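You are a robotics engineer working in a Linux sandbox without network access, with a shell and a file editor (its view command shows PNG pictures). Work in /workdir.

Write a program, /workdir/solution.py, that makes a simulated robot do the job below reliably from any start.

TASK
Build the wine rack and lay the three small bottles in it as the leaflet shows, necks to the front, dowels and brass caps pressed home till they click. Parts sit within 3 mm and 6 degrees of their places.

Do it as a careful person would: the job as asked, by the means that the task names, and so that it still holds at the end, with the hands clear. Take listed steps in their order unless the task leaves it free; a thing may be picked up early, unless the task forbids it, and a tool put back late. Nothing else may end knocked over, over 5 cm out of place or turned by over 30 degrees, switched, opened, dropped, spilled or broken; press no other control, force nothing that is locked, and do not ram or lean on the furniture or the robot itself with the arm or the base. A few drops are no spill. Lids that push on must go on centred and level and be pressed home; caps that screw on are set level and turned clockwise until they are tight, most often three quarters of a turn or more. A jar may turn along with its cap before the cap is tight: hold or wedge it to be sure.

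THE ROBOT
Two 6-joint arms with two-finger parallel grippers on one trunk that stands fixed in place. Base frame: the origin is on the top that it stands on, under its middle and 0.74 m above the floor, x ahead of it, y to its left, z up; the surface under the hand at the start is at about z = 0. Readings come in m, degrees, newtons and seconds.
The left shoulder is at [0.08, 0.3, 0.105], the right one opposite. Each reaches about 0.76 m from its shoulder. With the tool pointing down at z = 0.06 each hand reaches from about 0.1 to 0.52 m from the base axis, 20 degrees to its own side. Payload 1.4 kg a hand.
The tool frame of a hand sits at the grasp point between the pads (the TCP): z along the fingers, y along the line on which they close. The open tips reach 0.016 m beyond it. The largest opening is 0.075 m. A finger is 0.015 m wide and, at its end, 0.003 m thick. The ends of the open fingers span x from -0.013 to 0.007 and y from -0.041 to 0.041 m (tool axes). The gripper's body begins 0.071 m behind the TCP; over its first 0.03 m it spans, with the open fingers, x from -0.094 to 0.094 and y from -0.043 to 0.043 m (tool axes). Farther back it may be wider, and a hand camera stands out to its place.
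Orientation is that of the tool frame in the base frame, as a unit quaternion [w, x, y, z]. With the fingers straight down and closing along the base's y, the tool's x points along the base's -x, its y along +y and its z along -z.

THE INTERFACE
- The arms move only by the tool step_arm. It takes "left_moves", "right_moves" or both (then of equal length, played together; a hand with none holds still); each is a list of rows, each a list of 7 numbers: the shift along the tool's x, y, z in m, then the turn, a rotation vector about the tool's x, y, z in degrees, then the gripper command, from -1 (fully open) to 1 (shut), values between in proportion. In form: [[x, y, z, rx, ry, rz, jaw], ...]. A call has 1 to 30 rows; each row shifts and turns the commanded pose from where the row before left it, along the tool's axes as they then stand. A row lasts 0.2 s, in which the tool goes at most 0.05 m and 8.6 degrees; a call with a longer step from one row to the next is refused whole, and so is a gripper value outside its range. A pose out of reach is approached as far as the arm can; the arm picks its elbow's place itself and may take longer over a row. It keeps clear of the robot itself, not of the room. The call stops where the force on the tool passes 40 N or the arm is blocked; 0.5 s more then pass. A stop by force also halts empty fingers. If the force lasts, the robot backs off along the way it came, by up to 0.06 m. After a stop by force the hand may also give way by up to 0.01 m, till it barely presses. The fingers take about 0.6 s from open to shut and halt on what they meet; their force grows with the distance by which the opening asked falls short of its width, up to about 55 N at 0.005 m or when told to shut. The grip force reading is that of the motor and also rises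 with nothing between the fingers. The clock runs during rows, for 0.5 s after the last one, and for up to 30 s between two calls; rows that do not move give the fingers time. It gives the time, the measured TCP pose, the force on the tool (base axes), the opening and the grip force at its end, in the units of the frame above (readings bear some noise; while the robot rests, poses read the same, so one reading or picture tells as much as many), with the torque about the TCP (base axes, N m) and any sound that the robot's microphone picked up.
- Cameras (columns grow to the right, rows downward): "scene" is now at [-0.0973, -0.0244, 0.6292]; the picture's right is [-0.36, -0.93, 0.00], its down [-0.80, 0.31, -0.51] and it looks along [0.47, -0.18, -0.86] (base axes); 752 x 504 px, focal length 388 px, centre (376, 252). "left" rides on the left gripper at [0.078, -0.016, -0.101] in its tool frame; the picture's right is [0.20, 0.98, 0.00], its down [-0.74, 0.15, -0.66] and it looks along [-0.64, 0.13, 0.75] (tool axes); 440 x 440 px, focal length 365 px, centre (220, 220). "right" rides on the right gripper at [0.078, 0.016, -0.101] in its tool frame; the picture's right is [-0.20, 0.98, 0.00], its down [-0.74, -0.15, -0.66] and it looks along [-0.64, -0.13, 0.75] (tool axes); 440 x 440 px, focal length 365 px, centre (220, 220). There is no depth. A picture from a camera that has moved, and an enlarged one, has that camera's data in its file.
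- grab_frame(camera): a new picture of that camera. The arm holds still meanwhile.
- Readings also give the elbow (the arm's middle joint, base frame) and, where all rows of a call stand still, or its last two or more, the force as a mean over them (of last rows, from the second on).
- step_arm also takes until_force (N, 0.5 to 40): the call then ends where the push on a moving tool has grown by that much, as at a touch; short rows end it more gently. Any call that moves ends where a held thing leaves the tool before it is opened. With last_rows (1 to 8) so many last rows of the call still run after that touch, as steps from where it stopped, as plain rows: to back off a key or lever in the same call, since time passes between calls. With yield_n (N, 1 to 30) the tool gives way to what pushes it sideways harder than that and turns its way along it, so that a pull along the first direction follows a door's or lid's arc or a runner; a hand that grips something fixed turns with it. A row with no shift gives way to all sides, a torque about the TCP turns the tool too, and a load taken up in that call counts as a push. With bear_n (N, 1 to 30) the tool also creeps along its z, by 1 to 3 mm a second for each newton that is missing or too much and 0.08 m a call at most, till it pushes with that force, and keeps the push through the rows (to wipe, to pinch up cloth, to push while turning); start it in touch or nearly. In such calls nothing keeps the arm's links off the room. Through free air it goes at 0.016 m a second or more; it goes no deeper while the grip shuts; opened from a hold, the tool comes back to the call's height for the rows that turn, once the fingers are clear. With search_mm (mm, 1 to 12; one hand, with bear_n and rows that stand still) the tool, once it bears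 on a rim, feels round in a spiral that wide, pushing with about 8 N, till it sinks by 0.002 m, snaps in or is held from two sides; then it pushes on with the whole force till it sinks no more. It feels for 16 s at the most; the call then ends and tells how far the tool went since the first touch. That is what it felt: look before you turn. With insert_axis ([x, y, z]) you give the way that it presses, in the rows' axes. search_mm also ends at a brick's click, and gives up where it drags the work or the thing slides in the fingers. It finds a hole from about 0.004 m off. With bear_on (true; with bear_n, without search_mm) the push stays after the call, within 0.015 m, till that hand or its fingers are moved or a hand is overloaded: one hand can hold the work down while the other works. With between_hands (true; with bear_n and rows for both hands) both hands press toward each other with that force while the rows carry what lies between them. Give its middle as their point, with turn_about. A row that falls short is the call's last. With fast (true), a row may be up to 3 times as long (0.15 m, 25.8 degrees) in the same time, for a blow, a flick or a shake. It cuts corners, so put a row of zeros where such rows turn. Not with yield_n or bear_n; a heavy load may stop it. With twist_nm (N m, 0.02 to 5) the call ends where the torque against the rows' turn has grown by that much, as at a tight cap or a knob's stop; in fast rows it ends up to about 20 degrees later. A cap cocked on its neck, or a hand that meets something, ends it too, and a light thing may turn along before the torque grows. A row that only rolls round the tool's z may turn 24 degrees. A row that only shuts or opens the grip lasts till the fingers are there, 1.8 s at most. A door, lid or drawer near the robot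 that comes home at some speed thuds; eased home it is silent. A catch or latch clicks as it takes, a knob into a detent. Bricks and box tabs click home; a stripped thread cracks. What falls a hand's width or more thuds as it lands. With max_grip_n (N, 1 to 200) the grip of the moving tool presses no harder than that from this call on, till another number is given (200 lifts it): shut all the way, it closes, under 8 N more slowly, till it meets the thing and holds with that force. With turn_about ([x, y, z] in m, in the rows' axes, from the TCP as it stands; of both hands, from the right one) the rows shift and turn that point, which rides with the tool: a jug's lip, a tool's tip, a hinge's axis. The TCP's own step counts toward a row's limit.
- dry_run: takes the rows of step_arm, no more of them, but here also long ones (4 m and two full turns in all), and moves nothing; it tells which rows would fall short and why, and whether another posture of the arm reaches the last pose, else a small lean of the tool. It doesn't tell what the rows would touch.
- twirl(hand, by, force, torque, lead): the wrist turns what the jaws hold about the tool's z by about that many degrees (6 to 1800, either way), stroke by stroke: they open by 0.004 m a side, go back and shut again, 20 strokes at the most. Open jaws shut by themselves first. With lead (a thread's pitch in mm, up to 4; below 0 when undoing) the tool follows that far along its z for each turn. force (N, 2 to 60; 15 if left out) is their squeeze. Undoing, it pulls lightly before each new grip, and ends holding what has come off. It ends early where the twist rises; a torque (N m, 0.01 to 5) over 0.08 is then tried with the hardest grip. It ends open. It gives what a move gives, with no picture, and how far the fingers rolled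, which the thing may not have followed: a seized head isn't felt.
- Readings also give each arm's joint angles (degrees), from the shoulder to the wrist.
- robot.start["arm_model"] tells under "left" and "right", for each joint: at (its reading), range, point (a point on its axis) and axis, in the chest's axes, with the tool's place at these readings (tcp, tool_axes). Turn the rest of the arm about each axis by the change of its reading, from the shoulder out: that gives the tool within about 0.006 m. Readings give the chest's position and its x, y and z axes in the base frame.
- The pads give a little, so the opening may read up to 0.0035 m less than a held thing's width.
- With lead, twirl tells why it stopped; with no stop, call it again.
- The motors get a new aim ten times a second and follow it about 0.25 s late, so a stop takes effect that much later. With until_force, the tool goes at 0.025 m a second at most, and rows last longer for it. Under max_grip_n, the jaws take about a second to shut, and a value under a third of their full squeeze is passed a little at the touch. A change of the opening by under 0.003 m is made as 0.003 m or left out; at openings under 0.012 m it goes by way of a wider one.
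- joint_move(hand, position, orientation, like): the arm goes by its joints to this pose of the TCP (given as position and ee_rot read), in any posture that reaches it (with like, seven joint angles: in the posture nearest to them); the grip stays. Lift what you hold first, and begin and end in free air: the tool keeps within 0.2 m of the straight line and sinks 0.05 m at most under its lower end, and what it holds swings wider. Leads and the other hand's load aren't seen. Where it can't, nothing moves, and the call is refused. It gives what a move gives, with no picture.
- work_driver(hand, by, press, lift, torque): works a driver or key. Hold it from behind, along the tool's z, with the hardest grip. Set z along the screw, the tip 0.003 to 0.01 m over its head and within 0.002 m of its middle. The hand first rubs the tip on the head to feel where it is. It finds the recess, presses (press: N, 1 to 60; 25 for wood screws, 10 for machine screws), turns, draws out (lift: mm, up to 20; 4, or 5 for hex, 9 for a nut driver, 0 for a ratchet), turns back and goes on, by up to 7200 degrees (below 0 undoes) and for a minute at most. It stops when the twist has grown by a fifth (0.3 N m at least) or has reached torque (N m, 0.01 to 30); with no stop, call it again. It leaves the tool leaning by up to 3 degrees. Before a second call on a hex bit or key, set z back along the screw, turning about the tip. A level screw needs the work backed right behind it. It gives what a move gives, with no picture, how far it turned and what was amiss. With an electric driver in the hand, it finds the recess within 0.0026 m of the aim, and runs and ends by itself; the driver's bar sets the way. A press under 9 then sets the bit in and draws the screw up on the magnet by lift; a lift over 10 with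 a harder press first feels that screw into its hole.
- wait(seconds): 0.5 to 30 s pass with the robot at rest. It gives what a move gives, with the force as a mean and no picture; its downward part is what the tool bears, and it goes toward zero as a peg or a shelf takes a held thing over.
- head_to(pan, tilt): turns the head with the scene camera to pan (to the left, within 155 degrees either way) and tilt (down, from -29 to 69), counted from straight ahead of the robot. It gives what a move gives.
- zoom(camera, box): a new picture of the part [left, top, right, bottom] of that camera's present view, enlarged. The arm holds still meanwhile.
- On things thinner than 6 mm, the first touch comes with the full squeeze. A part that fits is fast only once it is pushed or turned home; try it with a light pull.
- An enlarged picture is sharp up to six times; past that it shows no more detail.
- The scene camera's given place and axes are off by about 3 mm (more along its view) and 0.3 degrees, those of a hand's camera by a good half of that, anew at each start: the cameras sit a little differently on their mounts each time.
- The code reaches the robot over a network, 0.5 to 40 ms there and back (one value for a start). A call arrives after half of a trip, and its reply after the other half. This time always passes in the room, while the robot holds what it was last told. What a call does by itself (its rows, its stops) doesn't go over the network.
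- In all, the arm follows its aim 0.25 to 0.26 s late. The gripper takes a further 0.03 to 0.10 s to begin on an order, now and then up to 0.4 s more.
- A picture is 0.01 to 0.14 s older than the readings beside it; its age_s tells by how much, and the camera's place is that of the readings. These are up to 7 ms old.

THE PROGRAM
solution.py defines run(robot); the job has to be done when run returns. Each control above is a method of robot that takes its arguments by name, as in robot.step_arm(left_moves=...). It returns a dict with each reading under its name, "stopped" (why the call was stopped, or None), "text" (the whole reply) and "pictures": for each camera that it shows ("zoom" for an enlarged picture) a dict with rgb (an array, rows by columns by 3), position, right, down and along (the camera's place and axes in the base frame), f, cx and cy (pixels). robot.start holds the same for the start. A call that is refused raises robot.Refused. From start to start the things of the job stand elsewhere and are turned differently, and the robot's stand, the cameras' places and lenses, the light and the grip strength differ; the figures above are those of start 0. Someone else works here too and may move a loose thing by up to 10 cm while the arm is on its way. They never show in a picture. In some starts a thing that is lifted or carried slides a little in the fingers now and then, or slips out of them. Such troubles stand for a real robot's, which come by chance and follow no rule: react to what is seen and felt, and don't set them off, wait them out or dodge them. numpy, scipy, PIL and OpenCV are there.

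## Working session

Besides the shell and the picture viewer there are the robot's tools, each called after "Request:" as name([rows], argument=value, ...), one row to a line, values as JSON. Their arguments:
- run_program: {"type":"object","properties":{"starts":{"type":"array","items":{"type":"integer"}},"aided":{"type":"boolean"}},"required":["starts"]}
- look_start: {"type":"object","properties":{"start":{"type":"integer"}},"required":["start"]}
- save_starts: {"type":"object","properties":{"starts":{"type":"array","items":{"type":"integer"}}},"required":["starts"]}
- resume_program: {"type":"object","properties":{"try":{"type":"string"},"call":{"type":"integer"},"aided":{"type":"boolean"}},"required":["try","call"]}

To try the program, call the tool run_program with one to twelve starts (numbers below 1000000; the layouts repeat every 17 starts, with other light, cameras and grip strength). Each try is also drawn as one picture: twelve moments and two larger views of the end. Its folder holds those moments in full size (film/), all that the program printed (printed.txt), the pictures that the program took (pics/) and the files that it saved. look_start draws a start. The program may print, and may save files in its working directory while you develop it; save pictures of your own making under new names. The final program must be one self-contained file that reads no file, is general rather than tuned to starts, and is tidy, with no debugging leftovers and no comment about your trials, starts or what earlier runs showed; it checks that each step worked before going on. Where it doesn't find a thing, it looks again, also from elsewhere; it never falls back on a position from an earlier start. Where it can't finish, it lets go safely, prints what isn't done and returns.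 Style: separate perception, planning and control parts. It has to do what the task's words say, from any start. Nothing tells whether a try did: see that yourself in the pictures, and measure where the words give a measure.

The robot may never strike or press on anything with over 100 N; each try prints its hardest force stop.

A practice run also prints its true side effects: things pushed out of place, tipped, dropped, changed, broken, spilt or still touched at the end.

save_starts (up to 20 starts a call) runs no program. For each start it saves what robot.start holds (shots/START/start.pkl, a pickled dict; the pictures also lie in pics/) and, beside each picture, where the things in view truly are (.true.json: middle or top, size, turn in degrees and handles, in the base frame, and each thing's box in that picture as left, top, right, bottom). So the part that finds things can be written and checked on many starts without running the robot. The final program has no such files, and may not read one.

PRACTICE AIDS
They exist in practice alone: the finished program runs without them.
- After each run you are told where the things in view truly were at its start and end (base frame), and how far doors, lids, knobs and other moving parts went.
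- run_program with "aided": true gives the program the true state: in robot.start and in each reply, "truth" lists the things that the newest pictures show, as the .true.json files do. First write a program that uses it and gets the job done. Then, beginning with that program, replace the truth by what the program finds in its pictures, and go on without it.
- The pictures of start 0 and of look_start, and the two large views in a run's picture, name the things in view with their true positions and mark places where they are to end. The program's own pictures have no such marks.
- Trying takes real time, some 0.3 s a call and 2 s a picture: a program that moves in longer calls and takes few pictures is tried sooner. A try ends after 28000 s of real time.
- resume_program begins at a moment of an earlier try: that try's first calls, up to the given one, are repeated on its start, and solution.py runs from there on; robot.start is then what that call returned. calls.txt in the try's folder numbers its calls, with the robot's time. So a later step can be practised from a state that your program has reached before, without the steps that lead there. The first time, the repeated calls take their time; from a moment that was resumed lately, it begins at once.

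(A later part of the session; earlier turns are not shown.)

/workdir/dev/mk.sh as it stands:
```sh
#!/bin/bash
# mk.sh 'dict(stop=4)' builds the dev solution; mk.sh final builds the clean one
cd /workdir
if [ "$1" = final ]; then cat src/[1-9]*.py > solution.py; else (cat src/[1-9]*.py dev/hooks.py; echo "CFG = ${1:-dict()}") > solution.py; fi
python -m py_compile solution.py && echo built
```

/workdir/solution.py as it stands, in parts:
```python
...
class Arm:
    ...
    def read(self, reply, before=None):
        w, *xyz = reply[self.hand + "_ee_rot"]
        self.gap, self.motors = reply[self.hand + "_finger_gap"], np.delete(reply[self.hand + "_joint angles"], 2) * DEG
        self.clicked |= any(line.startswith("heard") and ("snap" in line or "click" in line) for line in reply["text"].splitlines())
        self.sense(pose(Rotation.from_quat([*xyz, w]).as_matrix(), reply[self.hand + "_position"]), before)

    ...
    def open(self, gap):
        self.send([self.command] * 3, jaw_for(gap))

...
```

```bash
cd /workdir; cat src/60_plan.py
```

```text
# ======================================================================================
# Planning: free room, grasps, routes by way of resting places, and ways through the air
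# ======================================================================================

def sheet(low, high, step=12):
    """Points all over the faces of a box given in mm."""
    X = np.array(list(product(*(np.linspace(a, b, int((b - a) / step) + 2) for a, b in zip(low, high)))))
    return X[((X == low) | (X == high)).any(1)] * MM


HOVER = 45 * MM
FINGER_SKIN = np.concatenate([FINGERS[1].skin, FINGERS[-1].skin])
FINGER_SIDES = np.repeat([EY, -EY], len(FINGER_SKIN) // 2, 0)
FINGER_TIPS = FINGER_SKIN[:, 2] > -30 * MM
PALM_SKIN = np.concatenate([sheet((-97, -42, -85), (7, 42, -54)), sheet((-72, -28, -150), (-16, 28, -85), 20)])
BALL = unit(sheet((-1, -1, -1), (1, 1, 1), 0.9))
LENS = {hand: np.array([83, -16 * s, -108]) * MM for hand, s in SIDE.items()}
HAND_SKIN = {hand: np.concatenate([PALM_SKIN, lens + 23 * MM * BALL, line_samples(lens * (0, 1, 1), lens, 10 * MM)[0],
                                   np.array([-44, 0, -166]) * MM + 42 * MM * BALL]) for hand, lens in LENS.items()}


# The robot keeps these balls on a hand (x, y, z, radius) off these rods (two ends, radius)
FINGER_BALLS = np.array([(-5, -2, 3, 21), (-2, 7, -30, 20), (-79, 11, -53, 21), (-41, 11, -53, 21), (-3, 11, -53, 21)]) * MM
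PALM_BALLS = np.array([(-104, 43, -113, 20), (-58, 43, -113, 20), (-12, 43, -113, 20), (-44, 0, -120, 31), (-44, 0, -166, 31)]) * MM


def shoulder_rod(shoulder):
    return np.array([0.06, 0.3 * np.sign(shoulder[1]), 0.05]), shoulder, 41 * MM


@cache
def fixed_rods(hand):
    """The trunk, the arms' feet and the other arm as it is parked."""
    other = next(side for side in SIDE if side != hand)
    T, joints, _ = forward(other, PARKED[other])
    rods = [((-10, 0, 0), (-10, 0, 900), 25), ((-4, 0, 0), (-4, 0, 55), 42), *(((60, y - 67, 38), (60, y + 67, 38), 41) for y in (300, -300))]
    return [*([np.multiply(v, MM) for v in rod] for rod in rods), shoulder_rod(joints[1]), (*joints[1:3], 45 * MM),
            (*joints[2:4], 50 * MM), (joints[3], T[:3, 3], 0.11)]


def rod_distance(X, a, b, radius):
    share = np.clip((X - a) @ (b - a) / norm(b - a) ** 2, 0, 1)
    return norm(X - a - share[:, None] * (b - a)) - radius


def finger_skin(gap):
    return FINGER_SKIN + FINGER_SIDES * gap / 2


def hand_skin(hand, angles):
    """Points round the gripper's body, its camera and the wrist's motors, in the tool's frame."""
    T, joints, axes = forward(hand, angles)
    motors = apply(inv(T), [joints[3], joints[4], joints[4] + 50 * MM * SIDE[hand] * axes[4]])
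    return np.concatenate([HAND_SKIN[hand], *(motors[:, None] + 46 * MM * BALL)])


class Relief:
    """The heights of all things over a millimetre grid, widened by several margins."""
    CORNER, SIZE, MARGINS = np.array([-0.35, -0.95]), (1200, 1600), (1, 3, 6, 12)

    def __init__(self, bench, without=()):
        pieces = []
        for part in bench.known():
            if part not in without and part.state != "held":
                pieces += self.pieces(part.shape, part.pose)
        for s in SIDE.values():
            pieces += self.pieces(Shape(cylinders=[(0.04, 0, 0.14)]), shift(0.06, 0.3 * s))
        pieces += chain(self.pieces(Shape(cylinders=[(0.05, 0, 0.9)]), np.eye(4)), self.pieces(ARM_PLATES, np.eye(4)))
        heights = np.pad(np.zeros(np.array(self.SIZE) - 200, np.int16), 100, constant_values=900)
        for X in sorted(pieces, key=lambda X: X[:, 2].max()):
            outline = cv2.convexHull(self.cells(X)[:, ::-1].astype(np.int32))
            cv2.fillConvexPoly(heights, outline, int(round(X[:, 2].max() / MM)))
        self.maps = [cv2.dilate(heights, cv2.getStructuringElement(cv2.MORPH_ELLIPSE, (2 * r + 1,) * 2)) for r in self.MARGINS]
        self.lowest = cv2.erode(heights, np.ones((13, 13), np.uint8))

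    @staticmethod
    def pieces(shape, T):
        for low, high in shape.boxes:
            axis = np.argmax((high - low) * np.abs(T[2, :3]) * np.sqrt(1 - T[2, :3] ** 2 + 1e-9))
            cuts = np.linspace(low[axis], high[axis], int((high - low)[axis] * abs(T[2, axis]) / (4 * MM) * (abs(T[2, axis]) < 0.99)) + 2)
            for span in zip(cuts, cuts[1:]):
                yield apply(T, list(product(*(span if k == axis else (low[k], high[k]) for k in range(3)))))
        for radius, *ends in shape.cylinders:
            yield apply(T, np.concatenate([circle_samples((0, 0, z), radius, 4 * MM)[0] for z in ends]))

    def cells(self, X):
        return np.clip((X[..., :2] - self.CORNER) / MM + 0.5, 0, np.array(self.SIZE) - 1).astype(int)

    def over(self, X, margin):
        """How far the lowest of these points is above things that are widened by the margin (mm)."""
        return (X[:, 2] - self.maps[self.MARGINS.index(margin)][tuple(self.cells(X).T)] * MM).min()

    def flat(self, X):
        """The height of the level top that carries all these points with room to spare, or None."""
        cells = tuple(self.cells(X).T)
        return self.lowest[cells].min() * MM if self.maps[-1][cells].max() <= self.lowest[cells].min() + 1 else None


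class Grasp:
    """A tool pose in a part's frame, the width it holds, and how poor it is for carrying and for fitting."""

    def __init__(self, tool, width, cost, risk=0.0):
        self.tool, self.width, self.cost, self.risk = tool, width * MM, cost, risk
        self.hover = HOVER if width else 0.4 * HOVER


def finger_reach(lean, way):
    """How far the fingers' ends reach from the TCP in a direction of the frame that they lean in."""
    return (apply(tool_turn(0, lean * DEG), FINGER_SKIN[FINGER_TIPS]) @ way).max()


def side_grasp(height, radius, lean, cost, risk):
    """Takes a round part from its side, with the fingers ending short of what it lies on."""
    way = np.sign(lean) * EX
    depth = min(radius - 0.8, 9) * MM - finger_reach(lean, way)
    return Grasp(shift(*(depth * way + height * MM * EZ)) @ tool_turn(0, lean * DEG), 2 * radius, cost, risk)


def rail_grasps(kind):
    """Takes a rail across its width from its top, or by the middle of its section from the other three sides."""
    boxes, found = SHAPES[kind].boxes / MM, []
    middle, far = {"top back rail": (34, 74), "top neck rail": (24, 61), "low neck rail": (0, 61), "low back rail": (0, 74)}[kind]
    for x, cost in dict([(-101, 3), (101, 3), (-far, 1.5), (far, 2), (-middle, 0), (middle, 0)]).items():
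        height = boxes[(boxes[:, 0, 0] < x + 6) & (boxes[:, 1, 0] > x - 6), 1, 2].max()
        for roll, lean in product((0, 90, 180, -90), (-15, 0, 10, 20, 30, 40)):
            depth = (1 if roll else height / 2 - 2.5) * MM - finger_reach(lean, -EZ)
            tool = shift(x * MM, 0, height / 2 * MM) @ turn(EX, -roll * DEG) @ shift(z=-depth) @ tool_turn(0, lean * DEG)
            found.append(Grasp(tool, height if roll % 180 else 24, cost + ((lean - 15) / 25) ** 2, np.inf if cost == 3 else 0))
    return found


@cache
def grasps(kind):
    if kind in RAILS:
        return rail_grasps(kind)
    if kind in BOTTLES:
        return [side_grasp(72, 26, side * 90 + lean, ((lean - 12) / 25) ** 2, 0) for side in (1, -1) for lean in (-15, 0, 12, 24, 36, 48)]
    radius, holds = {"dowel": (5.9, [(38, 5.9), (24, 5.9), (10, 5.9)]), "post": (12, [(40, 12), (68, 6), (25, 12)]), "cap": (10.3, [(8, 10.3)])}[kind]
    found = []
    for lean in (-30, -15, 0, 15, 25, 35, 45):
        height = {"dowel": 37 * MM, "post": 45 * MM, "cap": 2.5 * MM + finger_reach(lean, -EZ)}[kind]
        found.append(Grasp(shift(z=height) @ tool_turn(0, lean * DEG), 2 * radius, 0.3 * (lean / 30) ** 2, ((lean - 15) / 20) ** 2))
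    for rank, (height, radius) in enumerate(holds):
        found += [side_grasp(height, radius, lean, 0.5 + 0.3 * rank, 12) for lean in (-105, -90, -70, -52, -46, -40, 58, 64, 75, 90, 110)]
    if kind == "dowel":
        for side, (lean, aside) in product((1, -1), ((0, 0), (0, 3.5), (0, -7), (-15, -3), (25, 0))):
            across = turn(EY, np.pi / 2) @ shift(-24 * MM, side * aside * MM) @ tool_turn(side * np.pi / 2, lean * DEG)
            back = (finger_reach(lean, -EZ) - 5.1 * MM) / np.cos(lean * DEG)
            found.append(Grasp(across @ shift(z=-back), 48, 0.8 + abs(aside) / 6 + abs(lean) / 40, np.inf))
    return found


def variants(kind, T):
    """The poses that look the same as T."""
    if not isinstance(SHAPES[kind], Turned):
        return [T, T @ turn(EZ, np.pi)]
    poses = []
    for S in [T] + [T @ shift(z=SHAPES[kind].length) @ turn(EX, np.pi)] * (kind == "dowel"):
        if abs(S[2, 2]) < 0.85:
            poses += [S @ turn(EZ, bearing(S[2]) + a + b) for a in (0, np.pi) for b in np.array([0, -12, 12]) * DEG]
        elif S[2, 2] > 0:
            poses += [S @ turn(EZ, a - bearing(S[:, 0])) for a in np.arange(0, 360, 15) * DEG]
    return poses


def cramped_spot(point):
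    """Whether a point is too near the robot for fine work."""
    return point[0] < 0.14 or np.hypot(point[0] - 0.06, abs(point[1]) - 0.3) < 0.16


def drag_course(start, target):
    """The plinth's poses on its way to a target: it is shifted first and then turned."""
    moved = shift(*target[:3, 3] - start[:3, 3]) @ start
    return [blend(start, moved, k) for k in (0, 0.5)] + [blend(moved, target, k) for k in np.linspace(0, 1, 9)]


class Hold:
    """One way to have a part at a pose in a hand: the tool's pose there, and the room left beside each finger."""

    def __init__(self, hand, grasp, pose, slack, cost):
        self.hand, self.grasp, self.pose, self.slack, self.cost = hand, grasp, pose, slack, cost
        self.tool, self.opening = pose @ grasp.tool, min(grasp.width + 2 * slack, FULL_GAP)


class Planner:
    """Plans for one part on the bench as it is known now."""
    TIP = 58 * DEG

    def __init__(self, bench, part=None, without=()):
        self.bench, self.part, self.without = bench, part, [part, *without]
        self.kind = part.kind if part else None

    @cached_property
    def relief(self):
        return Relief(self.bench, self.without)

    def angles(self, hand, T, room=3 * DEG):
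        angles = self.bench.linkages[hand].solve(T, 0)
        return angles if joint_room(angles) > room else None

    def own_room(self, hand, angles, gap):
        """How far the hand keeps from where the robot would stop it, or has stopped it, for coming too near to itself."""
        T, (_, shoulder, elbow, *_), _ = forward(hand, angles)
        balls = np.r_[FINGER_BALLS + (0, gap / 2, 0, 0), PALM_BALLS]
        balls = np.r_[balls, balls * (1, -1, 1, 1), [(*LENS[hand], 28 * MM)]]
        X = apply(T, balls[:, :3])
        rooms = [(rod_distance(X, *rod) - balls[:, 3]).min() for rod in [*fixed_rods(hand), (shoulder, elbow, 35 * MM), shoulder_rod(shoulder)]]
        rooms += [max(norm(X - apply(S, balls[:, :3])).max() - 25 * MM, 0) for S in self.bench.linkages[hand].barred]
        return min(*rooms, (155 * DEG - angles[2]) * 0.25)

    def postures(self, hand, grasp, poses):
        """The poses at which the arm can hold the part so, each with its cost and the angles there and over it; the best first."""
        found, most_roll = [], 0.87 if self.kind in RAILS or not grasp.width else 0.42
        for P in poses:
            T = P @ grasp.tool
            low = self.angles(hand, T) if T[2, 2] < -0.35 and abs(T[2, 1]) < most_roll else None
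            high = None if low is None else self.angles(hand, above(T, grasp.hover), 1.5 * DEG)
            if high is not None and high[2] > 24 * DEG:
                cramp = max(14 * DEG - min(joint_room(low), joint_room(high) + 3 * DEG), 0) / (9 * DEG)
                stretch = max(50 * DEG - high[2], 0) / (20 * DEG)
                span = (norm(T[:2, 3] - (0.06, 0.3 * SIDE[hand])) - 0.29) / 0.22
                wrist = 0.2 * low[5] ** 2 + 0.6 * (low[4] - np.pi / 2) ** 2 + min(20 * T[2, 1] ** 2, 2)
                found.append((cramp ** 2 + stretch ** 2 + span ** 2 + wrist + 0.3 * (hand == "left"), P, low, high))
        return sorted(found, key=lambda entry: entry[0])

    def slacks(self, T, width):
        """The rooms that can be left beside each finger at T, the widest first, each with the cost of its tightness."""
        for slack, margin, cost in ((9, 6, 0), (7, 3, 0.4), (4.5, 3, 1), (4, 1, 2.5), (2.5, 1, 5)) if width else ((0, 3, 0), (0, 1, 0.5)):
            fingers = apply(T, finger_skin(width + 2 * slack * MM))
            dip = 4 * MM if slack < 3 and self.part.state == "held" else 1.5 * MM
            if self.relief.over(fingers[FINGER_TIPS], margin) > -dip and self.relief.over(fingers[~FINGER_TIPS], 3) > 2 * MM:
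                yield slack * MM, cost

    def hold(self, hand, grasp, poses):
        """The best hold with this grasp among the poses, or None."""
        best, least = None, np.inf
        for cost, P, low, high in self.postures(hand, grasp, poses):
            if cost >= least:
                break
            body = apply(P @ grasp.tool, hand_skin(hand, low))
            if self.relief.over(body, 6) < 3 * MM:
                continue
            cost += float(self.relief.over(body, 12) < 8 * MM)
            for slack, tightness in takewhile(lambda entry: cost + entry[1] < least, self.slacks(P @ grasp.tool, grasp.width)):
                room = min(self.own_room(hand, low + k * (high - low), grasp.width + 2 * slack) for k in (-9 * MM / grasp.hover, 0.4, 1))
                total = cost + tightness + (max(16 * MM - room, 0) / (7 * MM if grasp.width else 3.5 * MM)) ** 2
                if room > 2 * MM and total < least:
                    best, least = Hold(hand, grasp, P, slack, total), total
                if room > 16 * MM:
                    break
        return best

    def holds(self, T):
        """The best hold of the part at T for each hand and grasp that has one."""
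        poses = variants(self.kind, T)
        found = {key: self.hold(*key, poses) for key in product(SIDE, grasps(self.kind))}
        return {key: hold for key, hold in found.items() if hold}

    def stances(self):
        """The turns in which the part can be set down, the handiest first."""
        if self.kind in RAILS:
            return [turn(EX, np.pi / 2 * round(roll_of(self.part.pose) / (np.pi / 2)))]
        return [np.eye(4)] * (self.kind not in BOTTLES) + [turn(EY, np.pi / 2)]

    def resting_places(self, near, stance, count, keep_out=()):
        """Poses in which the part can be set down so turned on a free level top, spread out round a point."""
        shape, found, upright = self.part.shape, [], stance[2, 2] > 0.99
        if not isinstance(shape, Turned):
            yaws = np.arange(0, 180 if upright else 360, 30)
        else:
            yaws = np.arange(0, 1 if upright else 180 if self.kind == "dowel" else 360, 45)
        turns = [turn(EZ, yaw * DEG) @ grounded(shape, stance) for yaw in yaws]
        spots = np.array(list(filterfalse(cramped_spot, product(np.arange(0.15, 0.47, 0.015), np.arange(-0.52, 0.42, 0.015)))))
        spots = spots[np.argsort(norm(spots - near[:2]))]
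        for centre, radius in keep_out:
            spots = spots[norm(spots - centre[:2]) > radius + shape.reach * (len(turns) > 1)]
        while len(spots) and count:
            heights = [self.relief.flat(apply(shift(*spots[0]) @ S, shape.skin[::3])) for S in turns]
            poses = [shift(*spots[0], z) @ S for S, z in zip(turns, heights) if z is not None and z < 17 * MM]
            spots = spots[norm(spots - spots[0]) > (0.055 if poses else 0)]
            found, count = found + poses, count - bool(poses)
        return found

    def tipping_places(self):
        """Poses on an edge from which an overturned rail falls a quarter turn toward its foot."""
        stance = self.stances()[0]
        tipped = stance @ turn(EX, -np.sign(roll_of(stance) + 1e-6) * self.TIP)
        return self.resting_places(self.part.middle, tipped, 14, [(self.bench.plinth.middle, 0.05)])

    def route(self, goals, fitting, avoid=()):
        """The first move of the best way to one of the goal poses: the holds at its start and end, and whether it is the last."""
        def moves(starts, ends, risky):
            return [(starts[key].cost + hold.cost + key[1].cost + (key[1].risk if risky else 0), starts[key], hold)
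                    for key, hold in ends.items() if key in starts]

        def least(entries):
            return min(entries, key=lambda entry: entry[0], default=(np.inf, None, None, False))

        first = self.holds(self.part.pose)
        if not first or not goals:
            return least([])
        for key, hold in first.items():
            hold.cost += sum(2 * (tried == key) + 0.8 * (tried[0] == key[0]) for tried in avoid)
        lasts = [self.holds(T) for T in goals]
        best = least([(*move, True) for ends in lasts for move in moves(first, ends, fitting)])
        between, step = (self.part.middle + goals[0][:3, 3]) / 2, 4.5
        stages = []
        for rank, stance in enumerate(self.stances()):
            if best[0] < (step + 1.5) * (1 + rank * bool(stages)):
                continue
            stands = stance[2, 2] > 0.99 and self.kind not in RAILS
            for holds in map(self.holds, self.resting_places(between, stance, 12 if stands else 6)):
                rest = least([move for ends in lasts for move in moves(holds, ends, fitting)])[0]
                rest = min([rest] + [least(moves(holds, onward, False))[0] + step + left for onward, left in stages])
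                best = least([best] + [(cost + step + rest, start, end, False) for cost, start, end in moves(first, holds, False)])
                if stands:
                    stages.append((holds, rest))
        return best

    def pokes(self, ahead):
        """Holds with the shut fingertips just behind the lying part, from which they can push it that way."""
        skin, aside = apply(self.part.pose, self.part.shape.skin), np.cross(EZ, ahead)
        tilts = [np.eye(4)] + [turn(rot(EZ, swing * DEG) @ EX, tilt * DEG) for swing in range(0, 360, 15) for tilt in (18, 27, 36, 45)]
        for tilt, heading, offset in product(tilts, range(0, 360, 15), (0, 2 * MM, -2 * MM)):
            T = tilt @ tool_turn(heading * DEG, 0)
            tips = apply(T, FINGER_SKIN)
            heights = tips[:, 2] - tips[:, 2].min()
            front, ends = (tips[heights < np.ptp(skin[:, 2])] @ ahead).max(), tips[heights < 5 * MM]
            spot = ((skin @ ahead).min() - 3 * MM - front) * ahead + ((self.part.middle - ends.mean(0)) @ aside + offset) * aside
            cost = 1 + T[2, 2] + (front - (ends @ ahead).max()) / (2 * MM) + bool(offset)
            grasp = Grasp(inv(self.part.pose) @ shift(*spot[:2], skin[:, 2].min() + 4 * MM - tips[:, 2].min()) @ T, 0, cost)
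            yield from filter(None, (self.hold(hand, grasp, [self.part.pose]) for hand in SIDE))

    def nudge(self, last_way):
        """A hold and a shift that push the lying part over level ground toward where it can be taken, or None."""
        def open_way(way):
            return self.relief.over(core + way, 1) > MM and np.abs(self.bench.ground(core + way, self.part) - floor).max() < 3 * MM

        core, found = apply(self.part.pose, self.part.shape.core), []
        floor = apply(self.part.pose, self.part.shape.skin)[:, 2].min()
        for quarter in range(4):
            ahead = rot(EZ, bearing(self.part.pose[:, 0 if self.kind in RAILS else 2]) + quarter * np.pi / 2) @ EX
            ways = list(takewhile(open_way, np.outer(np.arange(20, 150, 15) * MM, ahead)))
            goals = [(way, hold.cost + hold.grasp.cost + 15 * norm(way))
                     for way in ways for hold in self.holds(shift(*way) @ self.part.pose).values()]
            for start in sorted(self.pokes(ahead), key=lambda hold: hold.cost + hold.grasp.cost)[:60] if goals else ():
                worst, ends = start.cost, (self.hold(start.hand, start.grasp, [shift(*way) @ start.pose]) for way in ways)
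                for end, way in zip(takewhile(bool, ends), ways):
                    worst, rest = max(worst, end.cost), min(cost + 10 * np.sqrt(norm(goal - way)) for goal, cost in goals)
                    found.append((start.grasp.cost + worst + rest + 10 * (unit(last_way) @ ahead < -0.5), start, way))
        return min(found, key=lambda entry: entry[0])[1:] if found else None

    def outlook(self, hand, point):
        """The angles at which a hand's camera looks at a point from close by, or None."""
        azimuth = bearing(point[:2] - (0.06, 0.3 * SIDE[hand]))
        for swing, lean in product((0, 40, -40), (15, 35, -15)):
            angles = self.angles(hand, self.clear_of_all(hand, shift(*point) @ tool_turn(azimuth + swing * DEG, lean * DEG)), 8 * DEG)
            if angles is not None and angles[2] > 24 * DEG and self.own_room(hand, angles, FULL_GAP) > 25 * MM:
                return angles
        return None

    def handle(self, course):
        """The hold on a fitted part by which the plinth can be dragged farthest along a course."""
        def cost(hold):
            reached = [self.angles(hold.hand, T @ inv(course[0]) @ hold.tool, 8 * DEG) is not None for T in course]
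            return hold.cost + 8 * abs(hold.tool[2, 0]) + 30 * abs(hold.grasp.tool[0, 3]) + 3 * np.sum(~np.cumprod(reached, dtype=bool))

        choices = product(SIDE, grasps(self.kind), variants(self.kind, self.part.pose))
        holds = [self.hold(hand, grasp, [T]) for hand, grasp, T in choices if grasp.risk < 2]
        return min(filter(None, holds), key=cost, default=None)

    def purchase(self):
        """The best hold for pressing on the part where it is."""
        return min(self.holds(self.part.pose).values(), key=lambda hold: hold.cost + hold.grasp.cost + hold.grasp.risk, default=None)

    def free(self, hand, path, gap, load, margin, height, room):
        """Whether the hand and its load keep that high above all things, and that much room from the robot, along a path of angles."""
        skin = np.concatenate([finger_skin(gap)[::2], load if len(load) else FINGER_SKIN[FINGER_TIPS][::4]])
        for a, b in zip(path, path[1:]):
            for angles in np.linspace(a, b, int(np.abs(b - a).max() / (2.5 * DEG)) + 2)[1:]:
                T = self.bench.linkages[hand].at(angles)
                if self.relief.over(apply(T, np.r_[skin, hand_skin(hand, angles)]), margin) < height or self.own_room(hand, angles, gap) < room:
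                    return False
        return True

    def clear_of_all(self, hand, T):
        """T, raised as far as the empty hand needs."""
        skin = np.concatenate([finger_skin(FULL_GAP), HAND_SKIN[hand]])
        return above(T, max(30 * MM - self.relief.over(apply(T, skin), 12), 0))

    def climb(self, hand, angles, gap, load):
        """Angles of poses ever higher above this one; the tool leans outward where it has to."""
        T, steps, lean = self.bench.linkages[hand].at(angles), [angles], 0
        across, room = np.cross(T[:3, 3] - (0.06, 0.3 * SIDE[hand], T[2, 3]), EZ), min(self.own_room(hand, angles, gap), 0)
        while len(steps) < 9 and lean < 50 * DEG:
            higher = self.angles(hand, pose(rot(unit(across), lean) @ T[:3, :3], T[:3, 3] + 0.025 * len(steps) * EZ))
            if higher is None or higher[2] < 25 * DEG or self.own_room(hand, higher, gap) < room:
                lean += 6 * DEG
            elif lean and not self.free(hand, [steps[-1], higher], gap, load, 3, 2 * MM, room - 5 * MM):
                break
            else:
                steps.append(higher)
        return steps

    def detour(self, start, goal, free):
        """A free path of angles from start to goal, found by growing a tree of random steps from each; or None."""
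        def nearest(tree, angles):
            return min(tree, key=lambda path: norm(path[-1] - angles))

        trees, chance = ([[start]], [[goal]]), np.random.default_rng(0)
        for side in [0, 1] * 250:
            target = start + chance.random() * (goal - start) + chance.normal(0, 30 * DEG, 6)
            path = nearest(trees[side], target)
            step = path[-1] + unit(target - path[-1]) * 18 * DEG
            if joint_room(step) > 3 * DEG and step[2] > 24 * DEG and free([path[-1], step]):
                trees[side].append([*path, step])
                rest = nearest(trees[1 - side], step)
                if free([step, rest[-1]]):
                    return [*path, step, *rest[::-1]][::-1 if side else 1]
        return None

    def way(self, hand, start, goal, gap, last_gap, load):
        """Legs of angles from start to goal: up, across with the narrower gap, and down with the last; None if there is no free way."""
        ups, downs, gap = self.climb(hand, start, gap, load), self.climb(hand, goal, last_gap, load), min(gap, last_gap)
        for limits in ((12, 14 * MM, 14 * MM), (6, 6 * MM, 8 * MM), (3, 1 * MM, 0)):
            for i, j in sorted(product(range(len(ups)), range(len(downs))), key=lambda pair: sum(pair) + 0.1 * np.ptp(pair)):
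                for via in ([], [0.5 * (ups[i] + downs[j]) + np.array([0, -10, -8, 8, 0, 0]) * DEG]):
                    across = [ups[i], *via, downs[j]]
                    if min(map(joint_room, across[1:-1]), default=1) > 0 and self.free(hand, [ups[i], *across], gap, load, *limits):
                        return ups[1:i + 1], across[1:], downs[:j][::-1]
        ups, downs = ups[:3], downs[:3]
        room = min(5 * MM, *(self.own_room(hand, end[-1], gap) for end in (ups, downs)))
        across = self.detour(ups[-1], downs[-1], lambda path: self.free(hand, path, gap, load, 3, 3 * MM, room))
        return across and (ups[1:], across[1:], downs[-2::-1])
```

```bash
cd /workdir; dev/mk.sh final; awk 'length>120' solution.py | wc -l; awk 'length>130' solution.py | wc -l;  awk 'length>140' solution.py | wc -l; python - <<'E'
import re,ast,collections
s=open('/workdir/solution.py').read();t=ast.parse(s)
names=collections.Counter(re.findall(r'\w+',s))
for n in ast.walk(t):
    if isinstance(n,(ast.FunctionDef,ast.ClassDef)) and names[n.name]<2: print('unused def',n.name)
    if isinstance(n,ast.Name) and isinstance(n.ctx,ast.Store) and names[n.id]<2: print('unused name',n.id)
    if isinstance(n,ast.Attribute) and isinstance(n.ctx,ast.Store) and names[n.attr]<2: print('unused attr',n.attr)
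    if isinstance(n,ast.alias) and names[n.asname or n.name]<2: print('unused import',n.name)
for f in ast.walk(t):
    if isinstance(f,ast.FunctionDef):
        loads={n.id for n in ast.walk(f) if isinstance(n,ast.Name) and isinstance(n.ctx,ast.Load)}
        for a in f.args.args:
            if a.arg not in loads and a.arg!='self': print('unused arg',f.name,a.arg)
        for n in ast.walk(f):
            if isinstance(n,ast.Name) and isinstance(n.ctx,ast.Store) and n.id not in loads and n.id!='_': print('unused local',f.name,n.id)
E
python -m pyflakes solution.py 2>&1 | head -3; python -m black --version 2>&1 | head -1
```

```text
built
95
33
6
unused def run
python3.13: No module named pyflakes
python3.13: No module named black
```

```bash
cd /workdir; dev/mk.sh 'dict()'
```

```text
built
```

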